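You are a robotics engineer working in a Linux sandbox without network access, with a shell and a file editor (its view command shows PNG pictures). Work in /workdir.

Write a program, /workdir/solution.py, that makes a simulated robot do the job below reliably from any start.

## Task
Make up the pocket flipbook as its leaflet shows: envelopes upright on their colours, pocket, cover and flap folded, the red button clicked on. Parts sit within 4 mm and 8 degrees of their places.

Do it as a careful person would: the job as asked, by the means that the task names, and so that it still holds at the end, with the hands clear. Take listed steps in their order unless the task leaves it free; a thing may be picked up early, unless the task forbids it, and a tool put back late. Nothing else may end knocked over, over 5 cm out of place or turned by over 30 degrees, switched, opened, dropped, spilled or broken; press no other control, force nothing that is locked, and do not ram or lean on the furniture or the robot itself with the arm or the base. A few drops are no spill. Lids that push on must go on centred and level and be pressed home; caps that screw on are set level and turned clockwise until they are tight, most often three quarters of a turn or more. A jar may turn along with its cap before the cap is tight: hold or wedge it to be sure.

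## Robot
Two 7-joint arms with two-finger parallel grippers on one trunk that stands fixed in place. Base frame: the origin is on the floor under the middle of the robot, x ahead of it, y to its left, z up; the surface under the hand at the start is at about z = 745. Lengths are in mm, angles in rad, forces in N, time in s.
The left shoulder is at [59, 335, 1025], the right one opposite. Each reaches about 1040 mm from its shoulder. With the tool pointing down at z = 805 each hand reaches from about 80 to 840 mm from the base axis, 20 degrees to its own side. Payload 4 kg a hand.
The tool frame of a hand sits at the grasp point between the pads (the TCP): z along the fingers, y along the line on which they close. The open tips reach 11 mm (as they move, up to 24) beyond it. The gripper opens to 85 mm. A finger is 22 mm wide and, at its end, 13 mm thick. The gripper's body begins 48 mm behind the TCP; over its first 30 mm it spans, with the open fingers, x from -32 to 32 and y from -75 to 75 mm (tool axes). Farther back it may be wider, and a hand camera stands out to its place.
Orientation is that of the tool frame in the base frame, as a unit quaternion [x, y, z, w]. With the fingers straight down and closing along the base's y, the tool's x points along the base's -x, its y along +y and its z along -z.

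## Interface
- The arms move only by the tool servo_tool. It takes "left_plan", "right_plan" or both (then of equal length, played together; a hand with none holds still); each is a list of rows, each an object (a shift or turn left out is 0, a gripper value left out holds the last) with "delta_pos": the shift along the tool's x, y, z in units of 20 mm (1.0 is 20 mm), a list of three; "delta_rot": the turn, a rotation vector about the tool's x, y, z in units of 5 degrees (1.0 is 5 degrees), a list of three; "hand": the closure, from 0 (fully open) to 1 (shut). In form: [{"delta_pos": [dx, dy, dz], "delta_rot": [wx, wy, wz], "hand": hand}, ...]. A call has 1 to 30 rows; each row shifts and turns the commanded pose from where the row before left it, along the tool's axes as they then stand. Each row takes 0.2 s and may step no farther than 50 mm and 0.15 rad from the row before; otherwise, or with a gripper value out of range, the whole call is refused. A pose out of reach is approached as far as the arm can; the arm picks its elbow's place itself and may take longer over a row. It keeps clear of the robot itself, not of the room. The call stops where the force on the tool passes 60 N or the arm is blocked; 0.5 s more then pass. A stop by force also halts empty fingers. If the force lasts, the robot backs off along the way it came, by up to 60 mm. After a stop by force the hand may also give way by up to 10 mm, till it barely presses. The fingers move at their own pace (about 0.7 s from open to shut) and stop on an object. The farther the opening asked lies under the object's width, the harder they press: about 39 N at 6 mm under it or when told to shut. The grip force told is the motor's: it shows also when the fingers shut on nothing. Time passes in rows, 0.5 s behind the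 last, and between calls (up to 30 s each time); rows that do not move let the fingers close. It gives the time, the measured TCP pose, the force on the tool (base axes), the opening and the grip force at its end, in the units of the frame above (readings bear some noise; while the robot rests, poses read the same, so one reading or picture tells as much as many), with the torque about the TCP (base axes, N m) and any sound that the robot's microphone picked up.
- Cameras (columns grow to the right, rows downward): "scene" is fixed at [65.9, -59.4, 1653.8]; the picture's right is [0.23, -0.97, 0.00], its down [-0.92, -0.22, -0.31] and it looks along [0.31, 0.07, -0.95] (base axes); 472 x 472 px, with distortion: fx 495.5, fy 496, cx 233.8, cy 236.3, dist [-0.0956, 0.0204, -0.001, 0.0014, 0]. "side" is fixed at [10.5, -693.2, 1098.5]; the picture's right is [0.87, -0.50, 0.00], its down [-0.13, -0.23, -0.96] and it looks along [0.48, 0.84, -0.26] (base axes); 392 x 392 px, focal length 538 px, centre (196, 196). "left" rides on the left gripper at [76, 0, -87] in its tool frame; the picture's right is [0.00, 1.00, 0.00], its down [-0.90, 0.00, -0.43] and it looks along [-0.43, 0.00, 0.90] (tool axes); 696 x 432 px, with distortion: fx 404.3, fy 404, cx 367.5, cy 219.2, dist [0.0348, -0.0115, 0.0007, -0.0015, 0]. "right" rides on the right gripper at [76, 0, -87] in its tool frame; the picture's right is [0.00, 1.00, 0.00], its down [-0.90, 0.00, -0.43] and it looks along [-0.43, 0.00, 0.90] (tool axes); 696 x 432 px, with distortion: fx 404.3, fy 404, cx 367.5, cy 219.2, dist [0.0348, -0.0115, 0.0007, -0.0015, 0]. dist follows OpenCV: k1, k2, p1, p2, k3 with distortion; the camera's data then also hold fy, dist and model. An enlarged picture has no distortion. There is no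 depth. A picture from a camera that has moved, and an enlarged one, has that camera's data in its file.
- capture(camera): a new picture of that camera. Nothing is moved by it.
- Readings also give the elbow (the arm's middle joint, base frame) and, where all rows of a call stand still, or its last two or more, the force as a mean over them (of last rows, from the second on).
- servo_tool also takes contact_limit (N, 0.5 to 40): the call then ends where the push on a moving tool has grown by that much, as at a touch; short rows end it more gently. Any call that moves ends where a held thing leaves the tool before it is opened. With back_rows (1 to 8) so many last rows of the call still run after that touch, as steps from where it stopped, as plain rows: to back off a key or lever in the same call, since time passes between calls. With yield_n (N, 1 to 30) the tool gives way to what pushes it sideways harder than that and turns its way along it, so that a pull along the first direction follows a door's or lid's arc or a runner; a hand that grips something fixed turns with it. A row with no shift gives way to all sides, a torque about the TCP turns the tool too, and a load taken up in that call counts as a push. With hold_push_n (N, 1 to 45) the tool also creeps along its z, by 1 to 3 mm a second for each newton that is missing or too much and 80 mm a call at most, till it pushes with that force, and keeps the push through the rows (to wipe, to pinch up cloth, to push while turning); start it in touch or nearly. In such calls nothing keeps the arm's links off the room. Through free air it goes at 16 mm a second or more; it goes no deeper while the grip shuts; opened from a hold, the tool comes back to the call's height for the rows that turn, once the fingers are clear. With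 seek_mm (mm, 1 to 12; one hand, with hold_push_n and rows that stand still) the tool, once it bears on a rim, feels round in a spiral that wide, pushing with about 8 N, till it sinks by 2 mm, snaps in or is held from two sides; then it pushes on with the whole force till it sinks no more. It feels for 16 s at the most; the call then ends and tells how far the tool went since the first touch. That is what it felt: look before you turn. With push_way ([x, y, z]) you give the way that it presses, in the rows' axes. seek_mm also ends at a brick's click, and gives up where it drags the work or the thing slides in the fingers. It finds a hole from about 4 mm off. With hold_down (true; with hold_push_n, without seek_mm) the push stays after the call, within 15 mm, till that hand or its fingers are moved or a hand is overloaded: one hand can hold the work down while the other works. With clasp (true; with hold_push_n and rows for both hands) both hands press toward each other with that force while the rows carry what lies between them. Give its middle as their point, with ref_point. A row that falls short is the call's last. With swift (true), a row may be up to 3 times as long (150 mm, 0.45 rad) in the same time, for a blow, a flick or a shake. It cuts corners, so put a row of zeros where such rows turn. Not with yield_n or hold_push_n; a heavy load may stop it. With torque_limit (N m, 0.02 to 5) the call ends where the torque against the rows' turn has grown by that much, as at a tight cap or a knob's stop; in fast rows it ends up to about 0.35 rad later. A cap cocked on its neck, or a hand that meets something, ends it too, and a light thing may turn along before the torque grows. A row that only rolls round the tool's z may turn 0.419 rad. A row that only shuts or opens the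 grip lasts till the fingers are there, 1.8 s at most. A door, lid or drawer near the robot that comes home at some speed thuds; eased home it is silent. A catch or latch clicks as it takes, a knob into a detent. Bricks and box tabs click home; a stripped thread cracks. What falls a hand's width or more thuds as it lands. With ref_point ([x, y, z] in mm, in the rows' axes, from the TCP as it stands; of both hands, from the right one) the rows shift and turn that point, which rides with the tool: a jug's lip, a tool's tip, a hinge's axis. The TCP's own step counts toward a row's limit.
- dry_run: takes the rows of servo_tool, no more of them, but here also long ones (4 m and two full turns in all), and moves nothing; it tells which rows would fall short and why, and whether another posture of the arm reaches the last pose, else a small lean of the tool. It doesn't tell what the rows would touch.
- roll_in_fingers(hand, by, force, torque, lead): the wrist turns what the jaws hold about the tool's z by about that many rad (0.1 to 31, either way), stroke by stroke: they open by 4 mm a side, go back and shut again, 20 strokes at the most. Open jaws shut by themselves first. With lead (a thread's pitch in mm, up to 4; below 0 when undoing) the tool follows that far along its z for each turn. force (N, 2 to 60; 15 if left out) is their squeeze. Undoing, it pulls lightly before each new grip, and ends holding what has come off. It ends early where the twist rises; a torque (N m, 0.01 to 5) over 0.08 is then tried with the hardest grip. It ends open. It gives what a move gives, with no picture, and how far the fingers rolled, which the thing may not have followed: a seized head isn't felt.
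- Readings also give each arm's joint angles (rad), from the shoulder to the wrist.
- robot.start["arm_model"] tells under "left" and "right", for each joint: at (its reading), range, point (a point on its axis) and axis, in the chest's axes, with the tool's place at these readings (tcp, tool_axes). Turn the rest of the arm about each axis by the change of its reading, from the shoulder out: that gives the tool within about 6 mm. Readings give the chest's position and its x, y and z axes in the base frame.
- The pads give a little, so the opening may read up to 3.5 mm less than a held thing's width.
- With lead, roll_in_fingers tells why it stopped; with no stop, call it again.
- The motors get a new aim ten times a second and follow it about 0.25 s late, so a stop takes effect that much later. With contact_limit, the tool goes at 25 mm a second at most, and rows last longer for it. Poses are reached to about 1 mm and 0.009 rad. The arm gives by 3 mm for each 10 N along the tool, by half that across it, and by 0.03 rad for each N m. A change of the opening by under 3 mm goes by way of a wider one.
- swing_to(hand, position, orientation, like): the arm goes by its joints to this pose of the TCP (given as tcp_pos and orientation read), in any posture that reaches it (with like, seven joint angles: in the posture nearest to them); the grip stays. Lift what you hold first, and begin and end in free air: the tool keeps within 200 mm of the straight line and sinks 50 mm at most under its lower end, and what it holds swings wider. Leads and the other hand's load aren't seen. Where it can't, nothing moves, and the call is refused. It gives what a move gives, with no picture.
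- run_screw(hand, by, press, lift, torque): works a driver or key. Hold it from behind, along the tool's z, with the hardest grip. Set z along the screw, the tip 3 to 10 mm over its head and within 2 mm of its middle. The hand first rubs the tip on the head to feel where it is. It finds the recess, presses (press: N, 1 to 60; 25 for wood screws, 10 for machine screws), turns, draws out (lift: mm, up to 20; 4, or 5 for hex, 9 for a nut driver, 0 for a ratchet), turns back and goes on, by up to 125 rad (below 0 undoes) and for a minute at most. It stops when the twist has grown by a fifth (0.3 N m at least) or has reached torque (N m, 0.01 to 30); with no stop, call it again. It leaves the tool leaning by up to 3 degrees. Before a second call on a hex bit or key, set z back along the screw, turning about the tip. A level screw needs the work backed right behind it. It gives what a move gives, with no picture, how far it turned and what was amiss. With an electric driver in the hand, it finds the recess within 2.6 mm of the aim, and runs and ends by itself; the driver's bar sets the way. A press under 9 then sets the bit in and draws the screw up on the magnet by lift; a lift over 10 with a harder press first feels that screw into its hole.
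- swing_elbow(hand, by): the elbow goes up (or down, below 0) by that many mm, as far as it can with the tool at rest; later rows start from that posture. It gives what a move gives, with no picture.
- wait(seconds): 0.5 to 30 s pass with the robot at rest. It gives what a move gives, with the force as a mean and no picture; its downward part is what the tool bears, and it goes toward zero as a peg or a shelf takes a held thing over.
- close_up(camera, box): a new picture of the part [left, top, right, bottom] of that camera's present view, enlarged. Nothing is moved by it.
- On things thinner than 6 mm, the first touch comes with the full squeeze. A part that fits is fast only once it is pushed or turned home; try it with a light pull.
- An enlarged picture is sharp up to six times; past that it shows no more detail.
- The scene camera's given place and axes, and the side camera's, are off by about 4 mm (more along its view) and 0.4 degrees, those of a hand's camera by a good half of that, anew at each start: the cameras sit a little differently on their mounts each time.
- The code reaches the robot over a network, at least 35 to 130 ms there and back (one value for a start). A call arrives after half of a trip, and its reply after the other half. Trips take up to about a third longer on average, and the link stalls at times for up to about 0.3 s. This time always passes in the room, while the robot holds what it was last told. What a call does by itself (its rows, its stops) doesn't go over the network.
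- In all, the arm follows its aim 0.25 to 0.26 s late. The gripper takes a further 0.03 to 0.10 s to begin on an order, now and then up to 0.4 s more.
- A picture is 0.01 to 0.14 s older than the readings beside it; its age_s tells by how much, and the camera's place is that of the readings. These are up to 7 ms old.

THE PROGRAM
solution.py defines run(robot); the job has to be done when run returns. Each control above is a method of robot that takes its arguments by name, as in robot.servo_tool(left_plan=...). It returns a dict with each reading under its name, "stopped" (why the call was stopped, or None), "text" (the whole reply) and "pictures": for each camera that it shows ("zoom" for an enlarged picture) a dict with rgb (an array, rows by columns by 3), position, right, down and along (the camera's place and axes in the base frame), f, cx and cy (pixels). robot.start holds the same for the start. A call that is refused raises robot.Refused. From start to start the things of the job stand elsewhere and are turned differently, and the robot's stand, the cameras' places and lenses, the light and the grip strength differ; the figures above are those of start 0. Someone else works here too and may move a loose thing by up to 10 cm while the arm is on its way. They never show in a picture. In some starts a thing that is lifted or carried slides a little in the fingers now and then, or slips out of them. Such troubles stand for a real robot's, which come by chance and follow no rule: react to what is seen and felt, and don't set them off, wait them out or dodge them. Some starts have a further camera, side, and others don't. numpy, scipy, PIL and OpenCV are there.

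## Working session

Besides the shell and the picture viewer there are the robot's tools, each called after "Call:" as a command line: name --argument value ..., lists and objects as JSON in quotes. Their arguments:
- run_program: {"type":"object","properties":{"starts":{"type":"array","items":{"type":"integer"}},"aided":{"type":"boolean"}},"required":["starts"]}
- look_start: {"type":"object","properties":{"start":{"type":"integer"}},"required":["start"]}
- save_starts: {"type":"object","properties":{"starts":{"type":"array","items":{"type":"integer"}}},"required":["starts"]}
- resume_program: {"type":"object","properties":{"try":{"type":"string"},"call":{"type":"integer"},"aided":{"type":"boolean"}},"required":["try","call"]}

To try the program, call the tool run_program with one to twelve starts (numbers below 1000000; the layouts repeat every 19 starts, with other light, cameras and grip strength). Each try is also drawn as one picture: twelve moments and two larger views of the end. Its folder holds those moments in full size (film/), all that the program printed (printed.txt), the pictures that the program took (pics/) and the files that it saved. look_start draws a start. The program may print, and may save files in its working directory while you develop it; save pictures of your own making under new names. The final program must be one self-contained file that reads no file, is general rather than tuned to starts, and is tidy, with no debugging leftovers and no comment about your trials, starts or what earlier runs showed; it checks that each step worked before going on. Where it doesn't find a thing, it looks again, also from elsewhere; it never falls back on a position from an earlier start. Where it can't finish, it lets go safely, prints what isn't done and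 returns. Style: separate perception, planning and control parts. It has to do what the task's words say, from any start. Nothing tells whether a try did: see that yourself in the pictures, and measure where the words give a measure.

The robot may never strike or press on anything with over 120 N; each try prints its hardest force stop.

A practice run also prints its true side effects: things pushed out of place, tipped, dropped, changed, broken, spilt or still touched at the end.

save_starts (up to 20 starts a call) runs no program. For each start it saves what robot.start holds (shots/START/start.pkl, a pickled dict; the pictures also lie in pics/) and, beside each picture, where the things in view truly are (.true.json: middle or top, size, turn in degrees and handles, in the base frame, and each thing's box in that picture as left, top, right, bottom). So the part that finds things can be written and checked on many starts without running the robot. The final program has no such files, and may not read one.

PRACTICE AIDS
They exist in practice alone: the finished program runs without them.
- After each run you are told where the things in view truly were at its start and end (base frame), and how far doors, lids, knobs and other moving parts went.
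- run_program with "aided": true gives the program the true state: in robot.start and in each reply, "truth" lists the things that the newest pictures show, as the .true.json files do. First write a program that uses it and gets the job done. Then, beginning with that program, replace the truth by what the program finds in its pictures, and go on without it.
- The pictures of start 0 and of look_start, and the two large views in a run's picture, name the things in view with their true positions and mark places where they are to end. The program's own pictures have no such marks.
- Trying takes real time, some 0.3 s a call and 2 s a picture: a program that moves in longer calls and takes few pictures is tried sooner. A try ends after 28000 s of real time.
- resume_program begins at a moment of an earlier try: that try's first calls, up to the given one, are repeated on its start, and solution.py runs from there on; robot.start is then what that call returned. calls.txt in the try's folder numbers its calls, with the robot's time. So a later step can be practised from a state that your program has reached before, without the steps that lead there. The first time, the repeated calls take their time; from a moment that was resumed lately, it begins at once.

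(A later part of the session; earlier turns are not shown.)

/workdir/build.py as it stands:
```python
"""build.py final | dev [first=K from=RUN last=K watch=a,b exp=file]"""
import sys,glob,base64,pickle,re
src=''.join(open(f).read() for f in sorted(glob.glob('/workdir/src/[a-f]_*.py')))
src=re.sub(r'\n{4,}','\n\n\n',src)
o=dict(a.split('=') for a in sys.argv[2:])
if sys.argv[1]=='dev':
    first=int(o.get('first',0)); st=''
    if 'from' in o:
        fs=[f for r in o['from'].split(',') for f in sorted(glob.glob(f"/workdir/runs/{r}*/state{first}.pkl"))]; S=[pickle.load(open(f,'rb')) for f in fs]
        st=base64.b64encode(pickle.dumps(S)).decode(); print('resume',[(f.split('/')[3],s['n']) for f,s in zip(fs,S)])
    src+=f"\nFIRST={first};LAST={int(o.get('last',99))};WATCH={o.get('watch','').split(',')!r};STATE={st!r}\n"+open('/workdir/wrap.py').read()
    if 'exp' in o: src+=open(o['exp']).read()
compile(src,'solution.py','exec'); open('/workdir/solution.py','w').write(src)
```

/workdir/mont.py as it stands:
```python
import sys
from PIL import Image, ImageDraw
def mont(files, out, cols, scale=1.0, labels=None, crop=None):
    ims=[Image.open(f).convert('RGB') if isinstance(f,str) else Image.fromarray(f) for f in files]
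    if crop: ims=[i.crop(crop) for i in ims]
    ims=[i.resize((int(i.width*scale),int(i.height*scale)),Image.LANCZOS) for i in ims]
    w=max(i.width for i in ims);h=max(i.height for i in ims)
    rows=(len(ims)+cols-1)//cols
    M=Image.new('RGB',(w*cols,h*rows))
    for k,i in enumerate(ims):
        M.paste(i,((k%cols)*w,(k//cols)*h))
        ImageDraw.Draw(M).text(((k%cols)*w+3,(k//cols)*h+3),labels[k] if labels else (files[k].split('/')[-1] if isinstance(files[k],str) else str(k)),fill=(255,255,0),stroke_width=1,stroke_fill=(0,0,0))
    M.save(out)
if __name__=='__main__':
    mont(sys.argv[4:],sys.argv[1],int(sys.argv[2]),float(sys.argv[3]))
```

```bash
cd /workdir && ls runs/102_start221/pics/*.png | xargs -n1 basename | tr '\n' ' '; P=runs/102_start221/pics; python mont.py /tmp/m.png 4 0.5 $P/097_left.png $P/099_left.png $P/110_left.png $P/112_left.png $P/115_left.png $P/129_left.png $P/132_left.png $P/141_left.png $P/144_left.png $P/156_left.png $P/159_left.png $P/168_left.png $P/171_left.png $P/181_left.png $P/259_left.png $P/262_left.png $P/266_left.png $P/289_left.png $P/291_left.png; grep -n "POCKET" src/d_plan.py src/a_geom.py src/b*.py; cat wrap.py
```

```text
000_left.png 000_right.png 000_scene.png 000_side.png 004_scene.png 007_left.png 009_left.png 012_left.png 017_right.png 019_right.png 022_right.png 025_scene.png 028_left.png 030_left.png 034_right.png 037_right.png 041_left.png 045_left.png 047_left.png 062_left.png 066_left.png 068_left.png 078_left.png 080_left.png 087_left.png 097_left.png 099_left.png 110_left.png 112_left.png 115_left.png 129_left.png 132_left.png 141_left.png 144_left.png 156_left.png 159_left.png 168_left.png 171_left.png 181_left.png 183_left.png 192_left.png 202_right.png 204_right.png 210_right.png 212_right.png 221_right.png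 230_right.png 232_right.png 241_right.png 243_right.png 250_right.png 259_left.png 262_left.png 266_left.png 289_left.png 291_left.png 294_left.png 300_left.png 302_left.png 306_left.png 329_left.png 331_left.png 333_left.png 339_left.png 341_left.png 345_left.png 366_left.png 368_left.png 371_left.png src/d_plan.py:61:POCKET_SIDE, COVER_SIDE, SWEEP_SIDE, FLAP_SIDE, FLAP_HOLD_SIDE = 33.0, 30.0, 42.0, -22.0, -37.0
src/d_plan.py:62:POCKET_AXES, SWEEP_AXES = tool(75, 32, 0), tool(-7, 32, 173)
src/d_plan.py:65:POCKET_START = pressing([POCKET_SIDE, -119.5, 2.5], tool(75, 12, 0))
src/d_plan.py:66:POCKET_STAND, POCKET_SWEEP = (
src/d_plan.py:67:    [pressing(POCKET.point(strip, *place) - 13.5 * V, tool(75, lean, 0)) for *place, lean in way]
src/d_plan.py:71:POCKET_HOLD = pressing([28, -31, 5], POCKET_AXES)
src/d_plan.py:72:POCKET_TIP_HOLD = pressing([50, -40, 4], POCKET_AXES)
src/d_plan.py:73:POCKET_LEAVE = [pressing(point, POCKET_AXES) for point in ([56, -42, 6], [66, -42, 16], [72, -35, 18], [72, 20, 18])]
src/d_plan.py:74:FLAP_HOLD = pressing([72, 20, 1], POCKET_AXES)
src/d_plan.py:127:            ("right", 0, [POCKET_START, POCKET_HOLD, FLAP_HOLD]), ("right", 44, [FLAP_CREASE, FLAP_UPRIGHT]),
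src/a_geom.py:125:POCKET = Fold(-90, 60.0, 4.7, 36.0)
src/a_geom.py:128:POCKET_ANGLE, FLAP_ANGLE = 20.0, 22.0
src/a_geom.py:157:                      POCKET.point(0, POCKET_ANGLE, POCKET.length * x, 27.5 * x + (39 - 29.5 * x) * y, 0.7),
src/a_geom.py:163:    return np.vstack([sheet(2 * COVER.hinge, 2 * POCKET.hinge, SHUT_COVER),
src/b_w_fit.py:74:BACK_OUTLINE = edges(corners(2 * COVER.hinge, 2 * POCKET.hinge))
src/b_w_fit.py:75:COVER_OUTLINE = edges(corners(COVER.length, 2 * POCKET.hinge))


# ---- development wrapper
import pickle, time, base64, traceback
from PIL import Image
np.set_printoptions(precision=1, suppress=True, linewidth=170)
class Tap:
    def __init__(s, robot, n): s.r = robot; s.start = robot.start; s.Refused = robot.Refused; s.n = n; s.truth = []
    def __getattr__(s, name):
        f = getattr(s.r, name)
        def call(**kw):
            s.n += 1
            try: o = f(**kw)
            except s.Refused as e: s.n -= 1; print('  refused', name, str(e)[:60]); raise
            s.truth = o.get('truth', s.truth)
            if name in ('servo_tool', 'swing_to'):
                t = [e for e in o['text'].split('chest axes')[-1].split('\n')[1:] if 'changed by as much' not in e and e.strip()]
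                if t or (o['stopped'] and 'changed by as much' not in o['stopped']): print('  >>', s.n, name, (o['stopped'] or '')[:150], [e[:150] for e in t])
            return o
        return call
J = None
import builtins
LOG = None
def print(*a, **k):
    global LOG
    LOG = LOG or open('log.txt', 'w'); builtins.print(*a, file=LOG, flush=True)
    if str(a[0]).startswith(('FAILED', 'ALL DONE')): builtins.print(*a)
def caller(k=2):
    import sys
    f = sys._getframe(k); names = []
    while f and len(names) < 2:
        if f.f_code.co_name not in ('call', 'go', 'shift', 'follow', '<lambda>', 'w', '<genexpr>', 'f'): names.append(f.f_code.co_name)
        f = f.f_back
    return '<'.join(names)
_wrap = Eyes.wrap
def wrap_save(self, camera, picture):
    v = _wrap(self, camera, picture); name = f'v{self.robot.n:03d}_{camera}'
    Image.fromarray(picture['rgb']).save(name + '.png')
    d = {k: x for k, x in picture.items() if k != 'rgb'}
    d.update(truth=self.robot.truth, mount=v.mount, corr=self.corrections[camera].copy(), book=J.book and (*J.book.origin[:2], J.book.yaw),
             hands=[((a.pos, a.rot), a.width) for a in self.arms.values()] if camera in self.arms else [])
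    pickle.dump(d, open(name + '.pkl', 'wb')); return v
Eyes.wrap = wrap_save
CAMS = {}
def info(tag, c=(-10, -5, 25), r=100):
    T = []
    for cam in ('side', 'scene'):
        if cam not in CAMS: continue
        v = CAMS[cam]; p = J.book.at(c); px = v.project(p); h = r * v.scale(p)
        b = np.clip([px - h, px + h], 0, v.size).astype(int)
        if np.any(b[1] - b[0] < 20): continue
        o = J.body.robot.close_up(camera=cam, box=b.ravel().tolist()); T += o.get('truth', [])
        Image.fromarray(o['pictures']['zoom']['rgb']).save(f'i{J.body.robot.n:03d}_{tag}_{cam}.png')
    global INFO; INFO = T
    d = {t['name'].split()[-1]: t['now'] for t in T if 'now' in t}
    bk = [(J.book.local(t['centre']) - [0, 0, 10], round(t['yaw'] - J.book.yaw, 1), t['tilt']) for t in T if t['name'] == 'scored flipbook']
    env = []
    if bk and 'spine' in d and 'cover' in d:
        t = [t for t in T if t['name'] == 'scored flipbook'][0]; B = Frame(*t['centre'][:2], t['yaw']); A = d['spine'] + d['cover']; root = COVER.point(d['spine'], A, 0, 0, 0)
        for c in {tuple(t['centre']): t for t in T if 'hook' in t['name'] and (t['tilt'] > 2 or t['centre'][2] > 749)}.values():
            p = B.local(c['centre']) - root; env.append(f"(r{p @ COVER.along(A):.1f} v{p[1]:.1f} n{p @ COVER.along(A + 90):.1f} t{c['tilt'] - A:.0f})")
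    print('   #', tag, ' '.join(f'{k[0]}{d[k]:.0f}' for k in ('gusset', 'pocket', 'spine', 'cover', 'wing', 'flap') if k in d), *(bk[0] if bk else ()), *sorted(env, key=lambda e: 'v-' in e), flush=True)
def log(cls, name, show):
    f = getattr(cls, name)
    def w(self, *a, **k):
        r = f(self, *a, **k); show(self, r, a, k); return r
    setattr(cls, name, w)
def at(a): return J.book.local(tips_at([0, 0, 0], a.rot, a.width)[0] * -1 + a.pos if a.width > 3 else a.tip)
def arm_line(tag):
    def show(a, r, args, k):
        print(f' {a.robot.n} {caller(3)} {a.name[0]} {tag}', '' if r is None else r, at(a), 'F', np.round(a.force @ J.book.rot), f'w{a.width:.1f}/{a.squeeze:.0f}')
        if caller(3).split('<')[0] in WATCH or caller(3).split('<')[-1] in WATCH: info(tag)
    return show
log(Arm, 'level', lambda a, r, args, k: print('   level', np.round(a.torque @ a.rot, 2).tolist(), np.degrees(a.rot[2, :2]), at(a)))
for n in ('touch', 'press', 'grip'): log(Arm, n, lambda a, r, args, k, n=n: J.book and arm_line(n)(a, r, args, k))
log(Arm, 'follow', lambda a, r, args, k: len(args[0]) > 1 and arm_line('follow')(a, r, args, k))
def fm(F): return F and f'({F.origin[0]:.1f},{F.origin[1]:.1f},{F.yaw:.1f},h{F.height:.0f}' + (f',t{np.degrees(np.arccos(min(1, F.normal[2]))):.0f})' if F.normal[2] < 1 else ')')
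def err(F, key):
    t = [t for t in J.body.robot.truth if key(t['name'])]
    if not t or not F: return ''
    t = min(t, key=lambda t: np.linalg.norm(t['centre'] - F.origin)); return f"err {F.local(t['centre'])[:2]} {wrap(t['yaw'] - F.yaw):.1f} z{t['centre'][2] - 746.5:.0f} t{t['tilt']}"
log(Finder, 'see', lambda s, r, a, k: print(f' {s.body.robot.n} see', a[0], r, fm(s.things[a[0]]), err(s.things[a[0]], lambda n: ('button' if a[0] == 'button' else 'hook') in n)))
log(Finder, 'still_there', lambda s, r, a, k: r or print(f' {s.body.robot.n} NOT still there', a[0]))
log(Job, 'take', lambda s, r, a, k: r or print(f' {s.body.robot.n} TAKE FAILED', a[0], len(s.planner.balked), at(a[1]), a[1].force))
log(Job, 'envelope_offset', lambda s, r, a, k: print(f' offset {r:.1f}'))
for n in ('shows_pocket_folded', 'shows_book_shut'):
    globals()[n] = (lambda f, n: lambda *a: (r := f(*a), print('  ', n, r))[0])(globals()[n], n)
log(Finder, 'see_book', lambda s, r, a, k: print(f' {s.body.robot.n} book', r, fm(s.book), f'{s.cover_angle:.1f}', err(s.book, lambda n: n == 'scored flipbook')))
log(Finder, 'survey', lambda s, r, a, k: print(' corr', *s.eyes.corrections.values(), 'book', fm(s.book), 'leaflet', fm(s.room.leaflet)))
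log(Planner, 'book_place', lambda s, r, a, k: print(' book_place', a[0].local(r[0].origin)[:2], round(wrap(r[0].yaw - a[0].yaw)), r[1], f'{s.book_cost(*r):.1f}'))
log(Planner, 'button_place', lambda s, r, a, k: print(' button_place', a[2].local(a[0].origin)[:2], r and a[2].local(r.origin)[:2]))
for n in ('find_pin', 'find_snowflake', 'measure_button'):
    def mk(f, n):
        def w(*a, **k):
            r = f(*a, **k)
            if n == 'find_pin' or k.get('held'): print('  ', n, r is not None and J.book.local(getattr(r, 'origin', r)), [(t['name'][-6:], J.book.local(t['centre'])) for t in J.body.robot.truth if t['name'] in ('scored flipbook', 'closure button')])
            elif n == 'find_snowflake' and 3 < a[3] < 50: print('   snowflake', r is not None and (r - a[2]) @ J.book.rot)
            return r
        return w
    globals()[n] = mk(globals()[n], n)
def state():
    f = J.finder; fr = lambda F: F and (*map(float, F.origin[:2]), F.yaw, F.height); bl = lambda B: [(fr(b[0]), *b[1:]) for b in B]
    return dict(lifted=f.lifted, book=fr(f.book), angle=f.cover_angle, things={k: fr(v) for k, v in f.things.items()}, corr=f.eyes.corrections, leaflet=fr(J.room.leaflet),
                rests=bl(J.room.rests), kit=bl(J.room.kit), table=J.room.table, az=J.flap_azimuth, goal=fr(J.goal), aims={h: (a.aim, a.aim_rot) for h, a in J.body.arms.items()},
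                start={k: v for k, v in J.body.robot.start.items() if k in ('arm_model', 'chest position')}, rd={k: v for k, v in J.left.readings.items() if k.startswith(('left_', 'right_'))},
                cams=PICS, n=J.body.robot.n)
def run(robot):
    global J, PICS
    S = pickle.loads(base64.b64decode(STATE)) if STATE else None
    if S:
        S = min(S, key=lambda s: sum(np.linalg.norm(np.subtract(s['rd'][k], robot.start[k])) for k in ('left_tcp_pos', 'right_tcp_pos') if k in robot.start))
        for k, v in {**S['start'], **S['rd']}.items(): robot.start.setdefault(k, v)
    tap = Tap(robot, S['n'] if S else 0); J = Job(tap)
    PICS = S['cams'] if S else {c: {**p, 'rgb': p['rgb'].shape} for c, p in robot.start['pictures'].items() if c in ('side', 'scene')}
    for c, p in PICS.items(): CAMS[c] = View({**p, 'rgb': np.zeros(p['rgb'])}, np.eye(3), np.zeros(5))
    if S:
        fr = lambda t: t and Frame(*t); f = J.finder; bl = lambda B: [(fr(b[0]), *b[1:]) for b in B]
        f.book, f.cover_angle, f.things = fr(S['book']), S['angle'], {k: fr(v) for k, v in S['things'].items()}; f.eyes.corrections.update({k: v[:5] for k, v in S['corr'].items()})
        J.room.leaflet, J.room.rests, J.room.kit, J.room.table, J.flap_azimuth = fr(S['leaflet']), bl(S['rests']), bl(S['kit']), S['table'], S['az']
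        J.goal = fr(S['goal']); f.lifted = S.get('lifted', set(COLOURS[:max(0, FIRST - 2)])); f.shut = FIRST > 8
        for h, a in J.body.arms.items(): a.aim, a.aim_rot = S['aims'][h]
    log(Arm, 'settle', lambda a, r, args, k: caller(3).startswith('feel_for_pin') and k.get('within') and (info('probe', (19, 0, 20), 40), print('   true button-pin', [J.book.local(t['centre'])[:2] - J.book.local(b['centre'])[:2] - [19, 0] for t in INFO if 'button' in t['name'] for b in INFO if b['name'] == 'scored flipbook'][:1])))
    if 'experiment' in globals(): return experiment(J)
    for k, (name, step) in enumerate(J.steps()):
        if k < FIRST: continue
        if k > LAST: break
        pickle.dump(state(), open(f'state{k}.pkl', 'wb')); print(f'== {k} {name} @call {tap.n} t={J.left.readings["t"]:.0f}', flush=True)
        try: step()
        except (Failed, robot.Refused) as e:
            print('FAILED', name, e); J.book and info('failed')
            with suppress(Failed, robot.Refused): J.let_go()
            return
        if k >= 6: info(f'done{k}')
    print('ALL DONE', tap.n, J.left.readings['t'])
log(Planner, 'drag', lambda s, r, a, k: print(' DRAG', J.book.local(a[0].origin), r is not None and r @ J.book.rot))
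```

View /tmp/m.png

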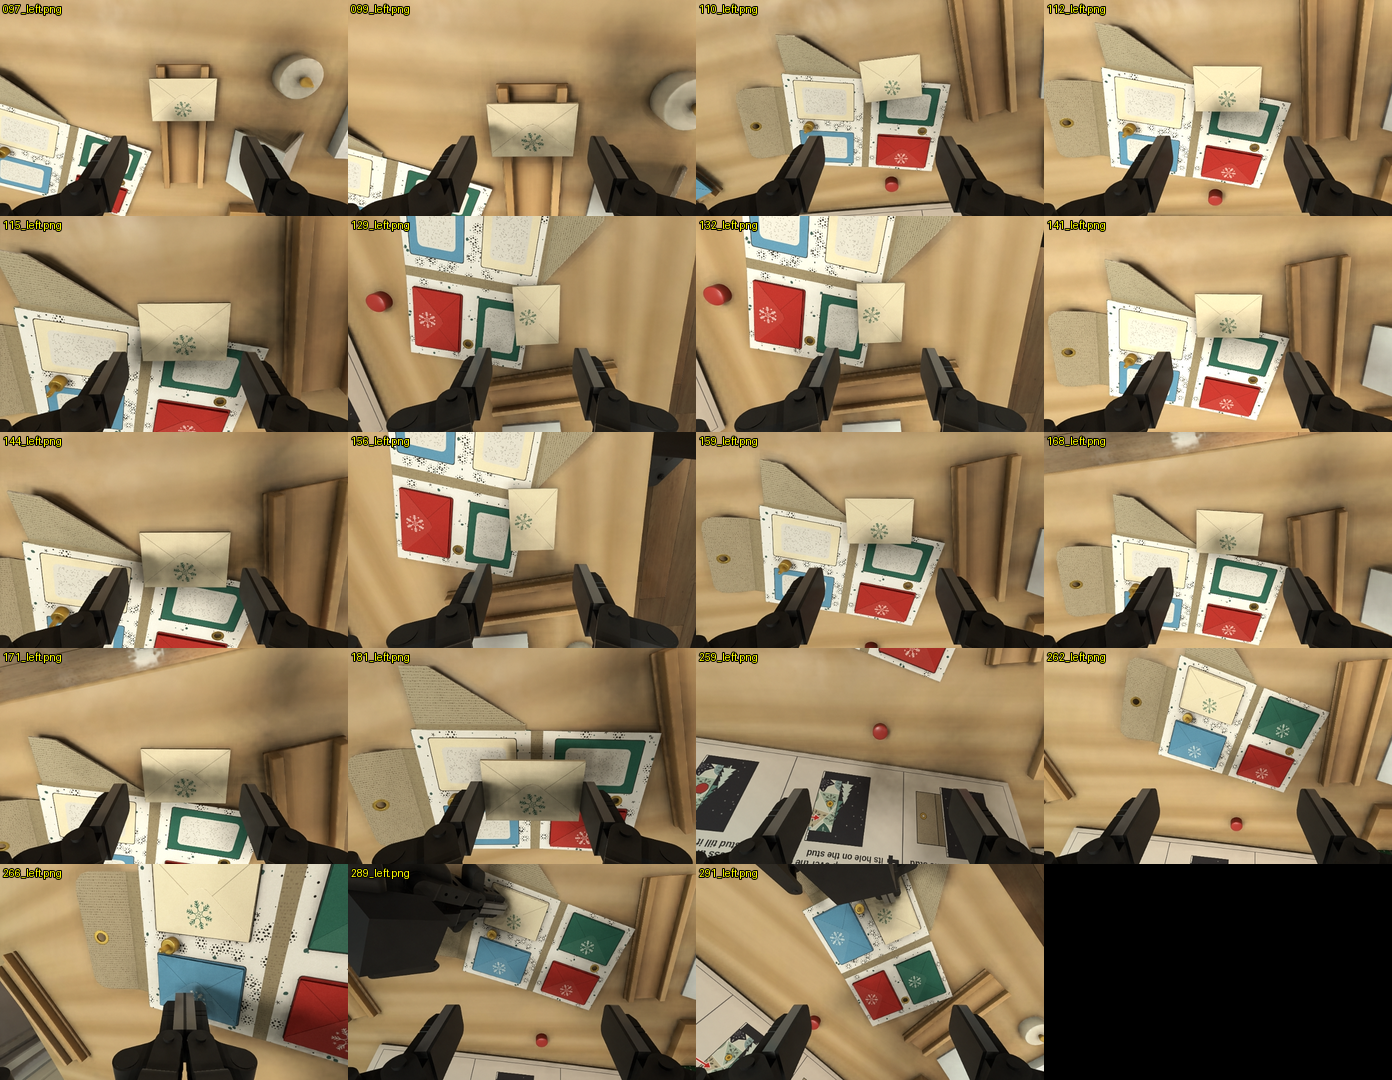

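```bash
cd /workdir && sed -n 1,150p src/d_plan.py && sed -n 85,174p src/a_geom.py
```

```text
def fork(point, axes, width, fold):
    """The pose of open fingers whose outer one, seen from the book, has its inner tip at a point."""
    return point - axes @ [0, np.sign(axes[:, 1] @ fold.out) * width / 2, tip_reach(width)], axes


def behind(fold, axes, strip_angle, angle, reach, side):
    """The pose in which the shut fingers touch a panel's outside."""
    tips = np.array([[x, y, z] for x in (-9, 9) for y, z in ((-5, 24), (5, 24), (-12.5, 17.5), (12.5, 17.5))])
    depth = ((tips @ axes.T - lowest_tip(axes)) @ fold.along(angle + 90)).max()
    return pressing(fold.point(strip_angle, angle, reach, side, -0.5 - depth), axes)


def pinching(strip_angle, angle):
    """The pose in which the fingers pinch the raised cover."""
    return tips_at(COVER.point(strip_angle, angle, 50, COVER_SIDE, 1.6), tool(0, 90 - angle, 180))


def over_button(point, azimuth, lean):
    """The pose that holds the button with its foot at a point; the wrist and its camera lean toward the azimuth."""
    return tips_at(np.asarray(point, float) + 4.8 * UP, tool(azimuth + 90, lean, azimuth))


def over_envelope(roll=0, pitch=0, aside=0):
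    """The pose that grips an envelope, in its frame, with the tips just under it; and the opening that it then has."""
    span, axes = ENVELOPE[roll // 90 % 2], tool(roll, pitch, 90)
    return tips_at(aside * axes[:, 0] - GRIP_DEPTH * UP, axes, span), span


def finger_room(pose, span, play, ground):
    """How far each finger could go under an envelope's underside, standing this wide of it, till it met the ground."""
    x, y, z = ((ground - pose[0]) @ pose[1]).T
    beyond = np.array([-y, y]) - (span + play) / 2
    room = z - tip_reach(span) + GRIP_DEPTH + 6.5 * (beyond > PAD + 1)
    return np.where((np.abs(x) < 12.5) & (beyond > 1) & (beyond < 14), room, 4).min(1).clip(max=4)


def looking_at(point, azimuth, height=135.0):
    """An upright pose above a point, with the camera toward an azimuth."""
    return np.array([*point[:2], TABLE + height]), tool(azimuth + 90)


def parked(model):
    return looking_at([330, 430 * model.outward], 180, 275)


def calibration_poses(outward, turned):
    """Poses over the book, in its frame: the camera on the hand's own side, upright and leaning, and then in front."""
    side = 90 + 95 * outward + turned
    return [(np.array([-30, 0, 135]), tool(side + 90)), backed(tips_at([-30, 0, 0], tool(side + 90, 22, side)), 80),
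            (np.array([-30, 0, 135]), tool(5 * outward + turned))]


def flap_axes(azimuth):
    """The right hand's axes as it lays the flap down and holds it, leaning far out of the button's way."""
    return tool(azimuth + 112, 40, azimuth)


# The hands' axes, places and ways at the book, in its frame. A panel's state is (strip's angle, panel's angle).
POCKET_SIDE, COVER_SIDE, SWEEP_SIDE, FLAP_SIDE, FLAP_HOLD_SIDE = 33.0, 30.0, 42.0, -22.0, -37.0
POCKET_AXES, SWEEP_AXES = tool(75, 32, 0), tool(-7, 32, 173)
BOOK_HOLD = pressing([-4, 35, 4], tool(0, 25, 180))

POCKET_START = pressing([POCKET_SIDE, -119.5, 2.5], tool(75, 12, 0))
POCKET_STAND, POCKET_SWEEP = (
    [pressing(POCKET.point(strip, *place) - 13.5 * V, tool(75, lean, 0)) for *place, lean in way]
    for strip, way in ((10, ((90, 18, 33, 12), (90, 2, 33, 12))),
                       (90, ((105, 12, 32, 14), (120, 22, 30, 22), (135, 30, 28, 30), (150, 37, 28, 32),
                             (166, 44, 28, 32)))))
POCKET_HOLD = pressing([28, -31, 5], POCKET_AXES)
POCKET_TIP_HOLD = pressing([50, -40, 4], POCKET_AXES)
POCKET_LEAVE = [pressing(point, POCKET_AXES) for point in ([56, -42, 6], [66, -42, 16], [72, -35, 18], [72, 20, 18])]
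FLAP_HOLD = pressing([72, 20, 1], POCKET_AXES)

COVER_CREASE = fork(np.array([-141, COVER_SIDE, 0]), tool(0, 8, 180), 64, COVER)
COVER_RETURN, COVER_RAISE = (
    [fork(COVER.point(0, angle, reach, COVER_SIDE), tool(0, 25, 180), 50, COVER) for angle, reach in way]
    for way in (((55, 102), (30, 100), (6, 92)), ((10, 72), (25, 66), (40, 62), (52, 58))))
COVER_FORK = COVER_RETURN[-1]
COVER_RAISE.append(pinching(10, 86))
SPINE_BEND = [pinching(*state) for state in ((6, 104), (30, 100), (55, 100), (80, 100), (52, 98))]
PINCHED_ROOT = COVER_RAISE[-1][1].T @ (COVER.point(10, 86, 0, COVER_SIDE, 0) - COVER_RAISE[-1][0])
SPINE_PEAK = COVER.point(95, 0, 0, COVER_SIDE, 0)
COVER_ROUND, COVER_SWEEP, COVER_LAND = (
    [behind(COVER, SWEEP_AXES, *state, SWEEP_SIDE) for state in way] for way in (
        ((50, 80, 103), (50, 55, 100), (50, 52, 66), (50, 70, 54), (55, 90, 52)),
        ((62, 105, 52), (66, 115, 50), (72, 125, 48), (78, 135, 45), (84, 145, 41), (88, 152, 39), (92, 158, 37),
         (94, 162, 37)),
        ((94, 163, 27), (95, 175, 27), (95, 190, 27))))
COVER_HOLD = pressing([-14, SWEEP_SIDE, 10], SWEEP_AXES)
COVER_RUBS, FLAP_RUBS = (1.5, 3, 4.5, 6, 8), (-1, -2, -3, 1.5, 3)
COVER_CENTRING, FLAP_CENTRING = (3.5, -2.3), (-5.8,)
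GUSSET_LIFTED, GUSSET_UPRIGHT = 1.7, 3.95
COVER_PRESS = 9.0  # Much more, or a corner of the finger instead of its level edge, unhooks the envelope underneath.

PIN_LOOKS = [tips_at([u, v, 80], tool(roll, 20, 0)) for u, v, roll in ((65, -12, 75), (60, -35, 50), (80, -12, 75))]
FLAP_CREASE, FLAP_FOOT, FLAP_UPRIGHT = (fork(np.array([u, FLAP_SIDE, z]), tool(0, 16, 0), 44, FLAP)
                                        for u, z in ((95.5, 0), (58, 4), (43, 10)))
FLAP_AZIMUTHS = (-90, -105, -120)

GRIP_PLAY, GRIP_DEPTH, BUTTON_LEAN = 9.0, 2.5, 17.0
BUTTON_WIDTH = 2 * BUTTON_RADIUS
ENVELOPE_GRIPS = [*product((0, 180), (0, 7, -7, -14), [0]), *product((90, 270), [0], [0]),
                  *product(range(0, 360, 90), [0], (-11, 11))]
PROBES = [np.zeros(3)] + [radius * heading(angle + 12 * radius) for radius in (2.2, 4) for angle in range(0, 360, 60)]


def flap_sweep(azimuth):
    return [pressing(point, flap_axes(azimuth)) for point in ([80, FLAP_HOLD_SIDE, 22], [21, FLAP_HOLD_SIDE, 13])]


def flap_landing(azimuth):
    return [behind(FLAP, flap_axes(azimuth), *state, FLAP_HOLD_SIDE) for state in (
        (50, 80, 14), (62, 100, 15), (75, 120, 16), (86, 140, 18), (93, 152, 20), (95, 160, 21), (94, 170, 21),
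        (92, 185, 21))]


def button_press(azimuth):
    """The left hand's pose with the button home, while the right one holds the flap leaning toward the azimuth."""
    return over_button([*PIN[:2], BUTTON_SEAT], azimuth + 195, BUTTON_LEAN)


def stations(azimuth):
    """The runs of poses that the folding takes, as (hand, opening, poses)."""
    return [("left", 0, [BOOK_HOLD, COVER_HOLD]), ("left", 64, [COVER_CREASE]), ("left", 50, [COVER_FORK]),
            ("right", 0, [POCKET_START, POCKET_HOLD, FLAP_HOLD]), ("right", 44, [FLAP_CREASE, FLAP_UPRIGHT]),
            ("right", 0, flap_sweep(azimuth)), ("left", 18, [button_press(azimuth)])]


def thinned(points, gap):
    return points[np.unique(np.round(points / gap), axis=0, return_index=True)[1]]


@lru_cache(None)
def working_space(azimuth):
    """Points of the space that the hands take up during the folding, in the book's frame."""
    points = np.vstack([skin(pose, width) for _, width, poses in stations(azimuth) for pose in poses])
    low = points[:, 2] < 30
    return np.vstack([thinned(points[low], 3), thinned(points[~low & (points[:, 2] < LEAFLET_HEIGHT)], 14)])


def pin_blocks(book):
    return [(book.moved(*PIN[:2]), 5, 5, PIN[2])]


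def open_book_blocks(book):
    """The open book as blocks: (frame of the middle, half width, half depth, height)."""
    return [(book.moved(-46, 0), 89, 60, 10), (book.moved(65, 0), 23, 45, 14), (book.moved(27, -80), 11, 19, 13),
            (book.moved(0, -69), 39, 9, 6), *pin_blocks(book)]
        """A tool pose (position, axes) given in this frame, in the base frame."""
        return self.at(pose[0]), self.rot @ pose[1]

    def local_pose(self, pose):
        return self.local(pose[0]), self.rot.T @ pose[1]

    def moved(self, u, v, yaw=0.0, height=None):
        return Frame(*self.at([u, v, 0])[:2], self.yaw + yaw, self.height if height is None else height)

    def offset(self, other):
        """How far another frame lies from this one, and by how much it is turned."""
        return np.linalg.norm((other.origin - self.origin)[:2]), abs(wrap(other.yaw - self.yaw))

    def near(self, other, distance, degrees, height=np.inf):
        return np.all(np.less((*self.offset(other), abs(other.height - self.height)), (distance, degrees, height)))


class Fold:
    """A panel that hangs on the book's back by a narrow strip, with a score on either side of the strip."""

    def __init__(self, azimuth, hinge, strip, length):
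        self.azimuth, self.hinge, self.strip, self.length = azimuth, hinge, strip, length
        self.out = heading(azimuth)

    def along(self, angle):
        """The direction from the hinge to the edge of a panel that is lifted by this angle."""
        return self.out * np.cos(np.radians(angle)) + UP * np.sin(np.radians(angle))

    def point(self, strip_angle, angle, reach, side, face=-0.5):
        """A point `reach` up the panel, `side` along its hinge and `face` off its middle toward the inside."""
        root = self.out * self.hinge + self.strip * self.along(strip_angle) + 0.5 * UP
        return root + reach * self.along(angle) + face * self.along(angle + 90) + side * np.abs(np.cross(UP, self.out))

    def arc(self, start, end, count, radius=None):
        """The shifts of the panel's edge, or of another radius, as it is lifted in so many steps between two angles."""
        points = (radius or self.length) * np.array([self.along(angle) for angle in np.linspace(start, end, count + 1)])
        return points[1:] - points[0]


CIRCLE = np.array([heading(angle) for angle in range(0, 360, 8)])
POCKET = Fold(-90, 60.0, 4.7, 36.0)
COVER = Fold(180, 43.0, 8.7, 83.0)
FLAP = Fold(0, 43.0, 10.8, 36.0)
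POCKET_ANGLE, FLAP_ANGLE = 20.0, 22.0
COLOURS = ("red", "cream", "blue", "green")
LABELS = {**{colour: colour + " envelope" for colour in COLOURS}, "button": "button"}
HANDS = ("left", "right")


def slot(colour, cover_angle):
    """The middle of a colour's frame in the open book."""
    side = 31.0 if colour in ("red", "blue") else -31.0
    if colour in ("blue", "cream"):
        return np.array([0.0, side, CARD_TOP])
    return COVER.point(0, cover_angle, 41.5, side, CARD_TOP - 0.5)


def corners(width, depth):
    return np.array([[-1, -1, 0], [1, -1, 0], [1, 1, 0], [-1, 1, 0]]) * [width / 2, depth / 2, 0]


def sheet(width, depth, height):
    """Points all over a level rectangle."""
    u, v = np.meshgrid(*(np.linspace(-size / 2, size / 2, int(size / 1.5)) for size in (width, depth)))
    return np.column_stack([u.ravel(), v.ravel(), np.full(u.size, height)])


def open_book_top():
    """Points all over the open book, in its frame, with the cover down as it is under a finger."""
    x, y = (axis.reshape(-1, 1) for axis in np.meshgrid(np.linspace(0, 1, 25), np.linspace(-1, 1, 60)))
    return np.vstack([sheet(188, 120, CARD_TOP) - 40.5 * U,
                      FLAP.point(0, FLAP_ANGLE, FLAP.length * x, (45 - 7 * x ** 4) * y, 0.7),
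                      POCKET.point(0, POCKET_ANGLE, POCKET.length * x, 27.5 * x + (39 - 29.5 * x) * y, 0.7),
                      PIN * U + 5 * CIRCLE + 8.5 * UP, PIN + 1.9 * CIRCLE])


def closed_book_top():
    """Points all over the closed book, in its frame."""
    return np.vstack([sheet(2 * COVER.hinge, 2 * POCKET.hinge, SHUT_COVER),
                      sheet(FLAP.length, 90, SHUT_FLAP) + (FLAP.hinge - FLAP.length / 2) * U])


def resting_plane(envelope, ground):
    """The plane (normal, offset) in which an envelope comes to rest, if let down on the table and these points."""
    under = np.all(np.abs(envelope.local(ground)[:, :2]) < HALF_ENVELOPE, 1)
    foot = envelope.at(corners(*ENVELOPE)) * [1, 1, 0] + TABLE * UP
    planes = ConvexHull(np.vstack([ground[under], foot, foot - 5 * UP])).equations
    planes = planes[planes[:, 2] > 0.5]
    plane = planes[((planes[:, :2] @ envelope.origin[:2] + planes[:, 3]) / planes[:, 2]).argmax()]
    return plane[:3], -plane[3]
```

```bash
cd /workdir && cat src/e_ctl.py src/f_find.py; python build.py dev last=6 watch=sweep_pocket,close_on_envelope,square_gusset
```

```text
# ======================================================================== control

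def closure(width):
    return float(np.clip(1 - width / FULL_OPEN, 0, 1))


class Arm:
    """One arm: keeps the pose that was commanded and turns waypoints into rows."""

    def __init__(self, robot, name, readings):
        self.robot, self.name, self.readings = robot, name, readings
        self.model = Kinematics(robot.start["arm_model"][name], np.array(readings["chest position"]))
        self.clicked = False
        self.sync()

    @property
    def pos(self):
        return np.array(self.readings[self.name + "_tcp_pos"], float)

    @property
    def rot(self):
        return Rotation.from_quat(self.readings[self.name + "_orientation"]).as_matrix()

    @property
    def force(self):
        return np.array(self.readings[self.name + "_ft_force"], float)

    @property
    def torque(self):
        return np.array(self.readings[self.name + "_moment"], float)

    @property
    def width(self):
        return float(self.readings[self.name + "_gripper_width"])

    @property
    def squeeze(self):
        return float(self.readings[self.name + "_finger_force"])

    @property
    def joints(self):
        return np.array(self.readings[self.name + "_joint angles"], float)

    @property
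    def tip(self):
        """Where the shut fingers are lowest."""
        return self.pos + lowest_tip(self.aim_rot)

    def holds(self, width):
        return -1.3 < self.width - width < 3 and self.squeeze > 2.5

    def sync(self):
        self.aim, self.aim_rot = self.pos, self.rot

    def trim(self):
        """With the hand unloaded, take out part of the drift that pressing leaves between command and pose."""
        self.aim = (self.aim + self.pos) / 2

    def rows(self, way, step, turn_step):
        pos, rot, rows = self.aim, self.aim_rot, []
        for goal, goal_rot in way:
            spin = Rotation.from_matrix(rot.T @ goal_rot).as_rotvec()
            count = max(1, int(np.ceil(max(np.linalg.norm(goal - pos) / step, np.linalg.norm(spin) / turn_step))))
            for _ in range(count):
                rows.append({"delta_pos": (rot.T @ (goal - pos) / count / 20).tolist(),
                             "delta_rot": (np.degrees(spin / count) / 5).tolist()})
                rot = rot @ Rotation.from_rotvec(spin / count).as_matrix()
            pos = goal
        return rows

    def play(self, rows, **limits):
        """Run rows; True if they were stopped before their end."""
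        for first in range(0, len(rows), 30):
            reply = self.robot.servo_tool(**{self.name + "_plan": rows[first:first + 30]}, **limits)
            self.readings.update(reply)
            self.clicked |= any(sound in reply["text"].partition("heard:")[2] for sound in ("snap", "click"))
            if reply["stopped"] or self.name + " hand out of reach" in reply["text"]:
                self.sync()
                return True
        return False

    def follow(self, way, step=40.0, turn_step=0.12, width=None, rest=0, **limits):
        rows = self.rows(way, step, turn_step) + [{} for _ in range(rest)]
        if width is not None:
            rows[0]["hand"] = closure(width)
        self.aim, self.aim_rot = way[-1]
        return self.play(rows, **limits)

    def go(self, pose, **options):
        return self.follow([pose], **options)

    def shift(self, by, **options):
        return self.go((self.aim + by, self.aim_rot), **options)

    def settle(self, pose, within=0.6, **options):
        """Go to a pose in free air, and take out the error with which it was reached."""
        self.go(pose, **options)
        for _ in range(3):
            error = pose[0] - self.pos
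            if np.linalg.norm(error) < within:
                break
            self.shift(0.7 * error)

    def touch(self, by, limit, step=2.0):
        """Move in a line until something is felt; True if it was."""
        start, rot, line = self.aim, self.aim_rot, unit(by)
        felt = self.shift(by, step=step, contact_limit=limit)
        if felt:
            self.aim, self.aim_rot = start + line * ((self.pos - start) @ line), rot
        return felt

    def press(self, force, way=-UP, along=(), turned=0.0, step=3.0, lead=3, stay=False):
        """Push with a force while moving through the shifts `along`; with `stay` the push lasts after the call."""
        start, rot = self.aim, self.aim_rot
        end, end_rot = start + (along[-1] if len(along) else 0), turn(UP, turned) @ rot
        rows = [{} for _ in range(lead)] + self.rows([(start + by, end_rot) for by in along], step, 0.035)
        self.play(rows, hold_push_n=force, push_way=(rot.T @ way).tolist(), **({"hold_down": True} if stay else {}))
        give = 0.15 + 0.15 * (rot[:, 2] @ way) ** 2
        self.aim, self.aim_rot = end + way * ((self.pos - end) @ way - give * (self.force @ way)), end_rot

    def rub(self, force, way, distance):
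        """Bear down and move along the work by a measured distance."""
        start = self.pos
        for _ in range(3):
            missing = distance - (self.pos - start) @ way
            if missing * np.sign(distance) > 0.2:
                self.press(force, along=[missing * way], step=0.8, lead=1)

    def hold(self, force, depth=16.0):
        """Feel for the work below, and keep bearing down on it."""
        self.touch(-depth * UP, 3)
        self.press(force, stay=True)

    def rock(self, side, degrees, **options):
        """Turn the hand about the tip of the finger on one side, so that the other finger rises."""
        pivot = self.aim + self.aim_rot @ [0, side * (self.width / 2 + PAD), tip_reach(self.width)]
        spin = turn(self.aim_rot[:, 0], side * degrees)
        self.go((pivot + spin @ (self.aim - pivot), spin @ self.aim_rot), **options)

    def level(self):
        """Bear on the ground with open fingers, and rock the hand about the one that carries till both do."""
        self.press(4, self.aim_rot[:, 2], lead=5)
        torque = self.torque @ self.rot[:, 0]
        if abs(torque) > 0.1:
            side = -np.sign(torque)
            slant = max(0.0, -side * np.degrees(self.rot[2, 1]))
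            self.rock(side, -3 - slant, turn_step=0.004, torque_limit=0.7 * abs(torque))
            self.press(4, self.aim_rot[:, 2], lead=4)

    def grip(self, width):
        self.play([{"hand": closure(width)}, {}])

    def swing(self, pose, joints):
        """Go to a pose by the joints; True if it was reached."""
        self.readings.update(self.robot.swing_to(
            hand=self.name, position=pose[0].tolist(), orientation=Rotation.from_matrix(pose[1]).as_quat().tolist(),
            like=joints.tolist()))
        reached = np.linalg.norm(self.pos - pose[0]) < 10
        self.aim, self.aim_rot = pose if reached else (self.pos, self.rot)
        return reached


class Body:
    """Both arms, moved through the air clear of each other and of the room."""

    def __init__(self, robot, room):
        readings = dict(robot.start)
        self.robot = robot
        self.arms = {hand: Arm(robot, hand, readings) for hand in HANDS}
        self.planner = Planner({hand: arm.model for hand, arm in self.arms.items()}, room)

    def beside(self, arm):
        """The space that the other arm takes up."""
        other = self.arms["right" if arm.name == "left" else "left"]
        return cKDTree(other.model.body(other.joints, other.width))

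    def rise(self, arm, height=50.0):
        """Draw the fingers back along their line till they are this high."""
        missing = TABLE + height - skin((arm.pos, arm.rot), arm.width)[:, 2].min()
        if missing > 3:
            arm.go(backed((arm.pos, arm.aim_rot), missing / max(0.5, -arm.aim_rot[2, 2])), step=15)

    def travel(self, arm, poses, width=None):
        """Go to the first of the poses, in a posture that suits them all."""
        self.rise(arm)
        if width is not None and abs(width - arm.width) > 1.5:
            arm.grip(width)
        for _ in range(3):
            joints = arm.joints
            for way in self.planner.routes(arm.name, joints, arm.width, poses, self.beside(arm)):
                try:
                    if all(arm.swing(pose, posture) for pose, posture in way):
                        return
                except self.robot.Refused:
                    pass
                if np.abs(arm.joints - joints).max() > 0.02:
                    break
            else:
                break
        raise Failed(f"the {arm.name} arm found no free way")

    def approach(self, arm, pose, width, then=(), above=8.0):
        """Travel to a pose, and come down along the fingers to just above it."""
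        self.travel(arm, [backed(raised(pose, above), 70), pose, *then], width)
        arm.go(raised(pose, above), step=20)

    def park(self, arm):
        pose = parked(arm.model)
        if np.linalg.norm(arm.pos - pose[0]) > 20:
            self.travel(arm, [pose])

    def make_way(self, hand, free=HANDS):
        """The arm of this hand, with the other one parked if it is free."""
        for other in set(free) - {hand}:
            self.park(self.arms[other])
        return self.arms[hand]


# ======================================================================== the job's steps

class Finder:
    """Moves the cameras to find the things, and keeps where each was last seen."""

    def __init__(self, robot, body, room):
        self.body, self.room, self.eyes = body, room, Eyes(robot, body.arms)
        self.book, self.cover_angle, self.shut = None, 5.0, False
        self.things, self.lifted = {}, set()

    def slot(self, colour):
        u, v, z = slot(colour, self.cover_angle)
        return self.book.moved(u, v, 0, z)

    def ground(self, name):
        """Points on top of all that a thing may lie on or beside."""
        book, blocks = self.book.at(closed_book_top() if self.shut else open_book_top()), list(self.room.rests)
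        for other in set() if self.shut else set(LABELS) - {name}:
            if other == "button":
                blocks += button_blocks(self.things[other])
            elif other in self.lifted:
                blocks += envelope_blocks([self.book.moved(*slot(other, 0)[:2], 0, CARD_TOP)])
            else:
                blocks += envelope_blocks([self.things[other]])
        return np.vstack([book] + [frame.at(sheet(2 * width, 2 * depth, top)) for frame, width, depth, top in blocks])

    def overviews(self, hands):
        """Views of the whole table: the scene camera's, then those of the free hands from high up."""
        arms = [self.body.arms[hand] for hand in hands]
        for arm in arms:
            self.body.park(arm)
        yield self.eyes.view("scene")
        for arm in arms:
            for x in (320, 480):
                self.body.travel(arm, [looking_at([x, 190 * arm.model.outward], 180, 315)], FULL_OPEN)
                yield self.eyes.view(arm.name)
            self.body.park(arm)

    def search_book(self, bare=False):
        for view in self.overviews(self.body.arms):
            book = spot_book(view, [450, 0], 400, bare)
            if book:
                self.room.leaflet = spot_leaflet(view, book) or self.room.leaflet
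                return book
        raise Failed("the book was not found")

    def guesses(self, name, hands):
        """Where a thing may be: where it was, then wherever something like it shows; no place more than twice."""
        tried = [self.things[name]] if self.things[name] else []
        yield from list(tried)
        for view in self.overviews(hands):
            for _ in range(2):
                refuted = [place for place in tried if sum(place.offset(other)[0] < 30 for other in tried) > 1]
                if thing := spot(name, view, self.book.origin, 400, self.room.leaflet, refuted):
                    tried.append(thing)
                    yield thing

    def calibrate(self, arm):
        """Find how a hand's camera sits, by looking at the book with the hand turned and leaning."""
        for turned in (0, 30, -30):
            views = []
            for pose in calibration_poses(arm.model.outward, turned):
                with suppress(Failed):
                    self.body.travel(arm, [self.book.pose(pose)], FULL_OPEN)
                    views.append(self.eyes.view(arm.name))
            rough = [book for view in views[:1] + views[-1:] if (book := spot_book(view, self.book.origin, 250))]
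            found = len(views) > 1 and rough and measure_camera(views, rough)
            if found:
                self.book, self.eyes.corrections[arm.name] = found
                return self.body.park(arm)
            self.book = rough[-1] if rough else self.search_book()
        raise Failed(f"the {arm.name} camera does not show the book clearly")

    def survey(self):
        """Calibrate the cameras on the book, and find all the things."""
        self.book = self.search_book(bare=True)
        for arm in self.body.arms.values():
            self.calibrate(arm)
        view = self.eyes.view("scene")
        rough = spot_book(view, self.book.origin, 180, bare=True)
        if rough and rough.offset(self.book)[0] < 25:
            self.eyes.corrections["scene"][:3] = self.book.origin - rough.origin
            view.position += self.book.origin - rough.origin
        self.room.leaflet = spot_leaflet(view, self.book) or self.room.leaflet
        for name in LABELS:
            self.things[name] = spot(name, view, self.book.origin, 400, self.room.leaflet)
        for name in LABELS:
            self.find(name)
        self.room.furnish(self.book, [self.things[colour] for colour in COLOURS], self.things["button"])

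    def see_book(self, view):
        """Measure the open book in a view; True if it shows."""
        found = measure_book(view, self.book, self.cover_angle)
        if found:
            self.book, self.cover_angle = found
        return bool(found)

    def see(self, name, view):
        """Measure an envelope or the button in a view, where it was or else near by; True if it shows."""
        def measure(guess):
            if name == "button":
                button = measure_button(view, Frame(*guess.origin[:2], 0))
                return standing(view, button, self.ground(name)) if button and name in self.lifted else button
            if name in self.lifted:
                self.see_book(view)
                return measure_fallen(view, name, guess.origin, self.ground(name))
            return measure_envelope(view, name, guess)

        found = measure(self.things[name])
        if not found and (rough := spot(name, view, self.things[name].origin, 180, self.room.leaflet)):
            found = measure(rough)
        self.things[name] = found or self.things[name]
        return bool(found)

    def still_there(self, name, view):
        """Whether a view from close by shows the thing where it was measured."""
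        thing = self.things[name]
        if name == "button":
            found = measure_button(view, thing)
            return bool(found) and found.offset(thing)[0] < 4
        found = find_snowflake(view, name, thing.at(SNOWFLAKE), 8, [thing.normal, UP])
        return found is not None and np.linalg.norm(found - thing.at(SNOWFLAKE)) < 4

    def view_of(self, point, hands, attempt=0):
        """A view from above a point, by the hand that gets there best; from another side at each attempt."""
        holder = self.body.beside(self.body.arms[hands[0]]) if len(hands) == 1 else None
        hand, pose = self.body.planner.look(point, hands, (180, 225, 135, 270, 90)[attempt % 5], holder)
        self.body.travel(self.body.make_way(hand, hands), [pose], FULL_OPEN)
        return self.eyes.view(hand)

    def views_of_book(self, hands):
        return (self.view_of(self.book.at([-30, 0, 0]), hands, attempt) for attempt in range(3))

    def find_book(self):
        if not any(map(self.see_book, self.views_of_book(HANDS))):
            self.book = self.search_book()
            if not any(map(self.see_book, self.views_of_book(HANDS))):
                raise Failed("the book does not show clearly")

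    def find(self, name, hands=HANDS):
        for attempt, guess in enumerate(self.guesses(name, hands)):
            self.things[name] = guess
            if self.see(name, self.view_of(guess.origin, hands, attempt)):
                return
        raise Failed(f"the {LABELS[name]} was not found")
```

Call:
run_program --starts '[221]' --aided true

```text
start 221: the program ran to its end; ended at 364 s after 227 calls; force stops 0; side effects: folio pocket is still touched; picture: runs/103_start221/film.png
truly, at the start (base frame, mm): scored flipbook middle [481.0, -29.0, 755.0], turned -109.0 degrees; hook-backed envelope middle [483.0, 156.0, 759.0], turned -87.0 degrees; hook-backed envelope middle [431.0, -257.0, 759.0], turned -75.0 degrees; hook-backed envelope middle [514.0, -235.0, 759.0], turned -75.0 degrees; hook-backed envelope middle [397.0, 151.0, 759.0], turned -87.0 degrees; closure button middle [338.0, 53.0, 751.0], turned -123.0 degrees; envelope rest middle [440.0, 153.0, 751.0], turned 3.0 degrees; scored flipbook cover middle [511.0, 60.0, 751.0], turned to 6.9 degrees (shut 90.0, open 0.0); snowy roof middle [472.0, 248.0, 775.0], turned -90.0 degrees; scored flipbook spine middle [496.0, 16.0, 746.0], turned to -0.0 degrees (shut 90.0, open 0.0); scored flipbook pocket middle [403.0, -14.0, 751.0], turned to 20.0 degrees (shut 90.0, open 0.0); scored flipbook gusset middle [422.0, -9.0, 746.0], turned to -0.0 degrees (shut 90.0, open 0.0); envelope rest middle [472.0, -246.0, 751.0], turned 15.0 degrees; battery tea light middle [370.0, 255.0, 763.0], turned -90.0 degrees; window wall middle [569.0, 280.0, 780.0], turned -90.0 degrees; scored flipbook wing middle [466.0, -75.0, 746.0], turned to -0.0 degrees (shut 90.0,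 open 0.0)
truly, at the end (base frame, mm): scored flipbook middle [485.0, -29.0, 755.0], turned -109.0 degrees; hook-backed envelope middle [544.0, 48.0, 751.0], turned -109.0 degrees; hook-backed envelope middle [486.0, 69.0, 751.0], turned -108.0 degrees; hook-backed envelope middle [513.0, -39.0, 748.0], turned -109.0 degrees; hook-backed envelope middle [455.0, -19.0, 748.0], turned -109.0 degrees; closure button middle [587.0, 25.0, 751.0], turned -128.0 degrees; scored flipbook pocket middle [438.0, -26.0, 750.0], turned to 98.2 degrees (shut 90.0, open 0.0); scored flipbook gusset middle [427.0, -10.0, 748.0], turned to 82.8 degrees (shut 90.0, open 0.0); scored flipbook wing middle [469.0, -75.0, 746.0], turned to 0.5 degrees (shut 90.0, open 0.0); scored flipbook closure flap middle [462.0, -96.0, 753.0], turned to 22.0 degrees (shut 90.0, open 0.0); scored flipbook spine middle [500.0, 16.0, 746.0], turned to 0.5 degrees (shut 90.0, open 0.0); scored flipbook cover middle [514.0, 59.0, 749.0], turned to 4.0 degrees (shut 90.0, open 0.0); envelope rest middle [440.0, 153.0, 751.0], turned 3.0 degrees; envelope rest middle [472.0, -246.0, 751.0], turned 15.0 degrees; pocket flipbook leaflet middle [722.0, -27.0, 878.0], turned -99.0 degrees; snowy roof middle [472.0, 248.0, 775.0], turned -90.0 degrees
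truly, parts that move: scored flipbook cover turns from 90 (shut) to 0 (open) degrees: 6.9 at the start, 2.9 to 6.9 on the way, 4 at the end; scored flipbook spine turns from 90 (shut) to 0 (open) degrees: -0 at the start, -3.2 to 0.5 on the way, 0.5 at the end; scored flipbook pocket turns from 90 (shut) to 0 (open) degrees: 20 at the start, 19.5 to 98.5 on the way, 98.2 at the end; scored flipbook gusset turns from 90 (shut) to 0 (open) degrees: -0 at the start, -0 to 84.9 on the way, 82.8 at the end; scored flipbook wing turns from 90 (shut) to 0 (open) degrees: -0 at the start, -0 to 0.5 on the way, 0.5 at the end; scored flipbook closure flap turns from 90 (shut) to 0 (open) degrees: 22 at the start, 22 to 22 on the way, 22 at the end
ALL DONE 227 362.2
```

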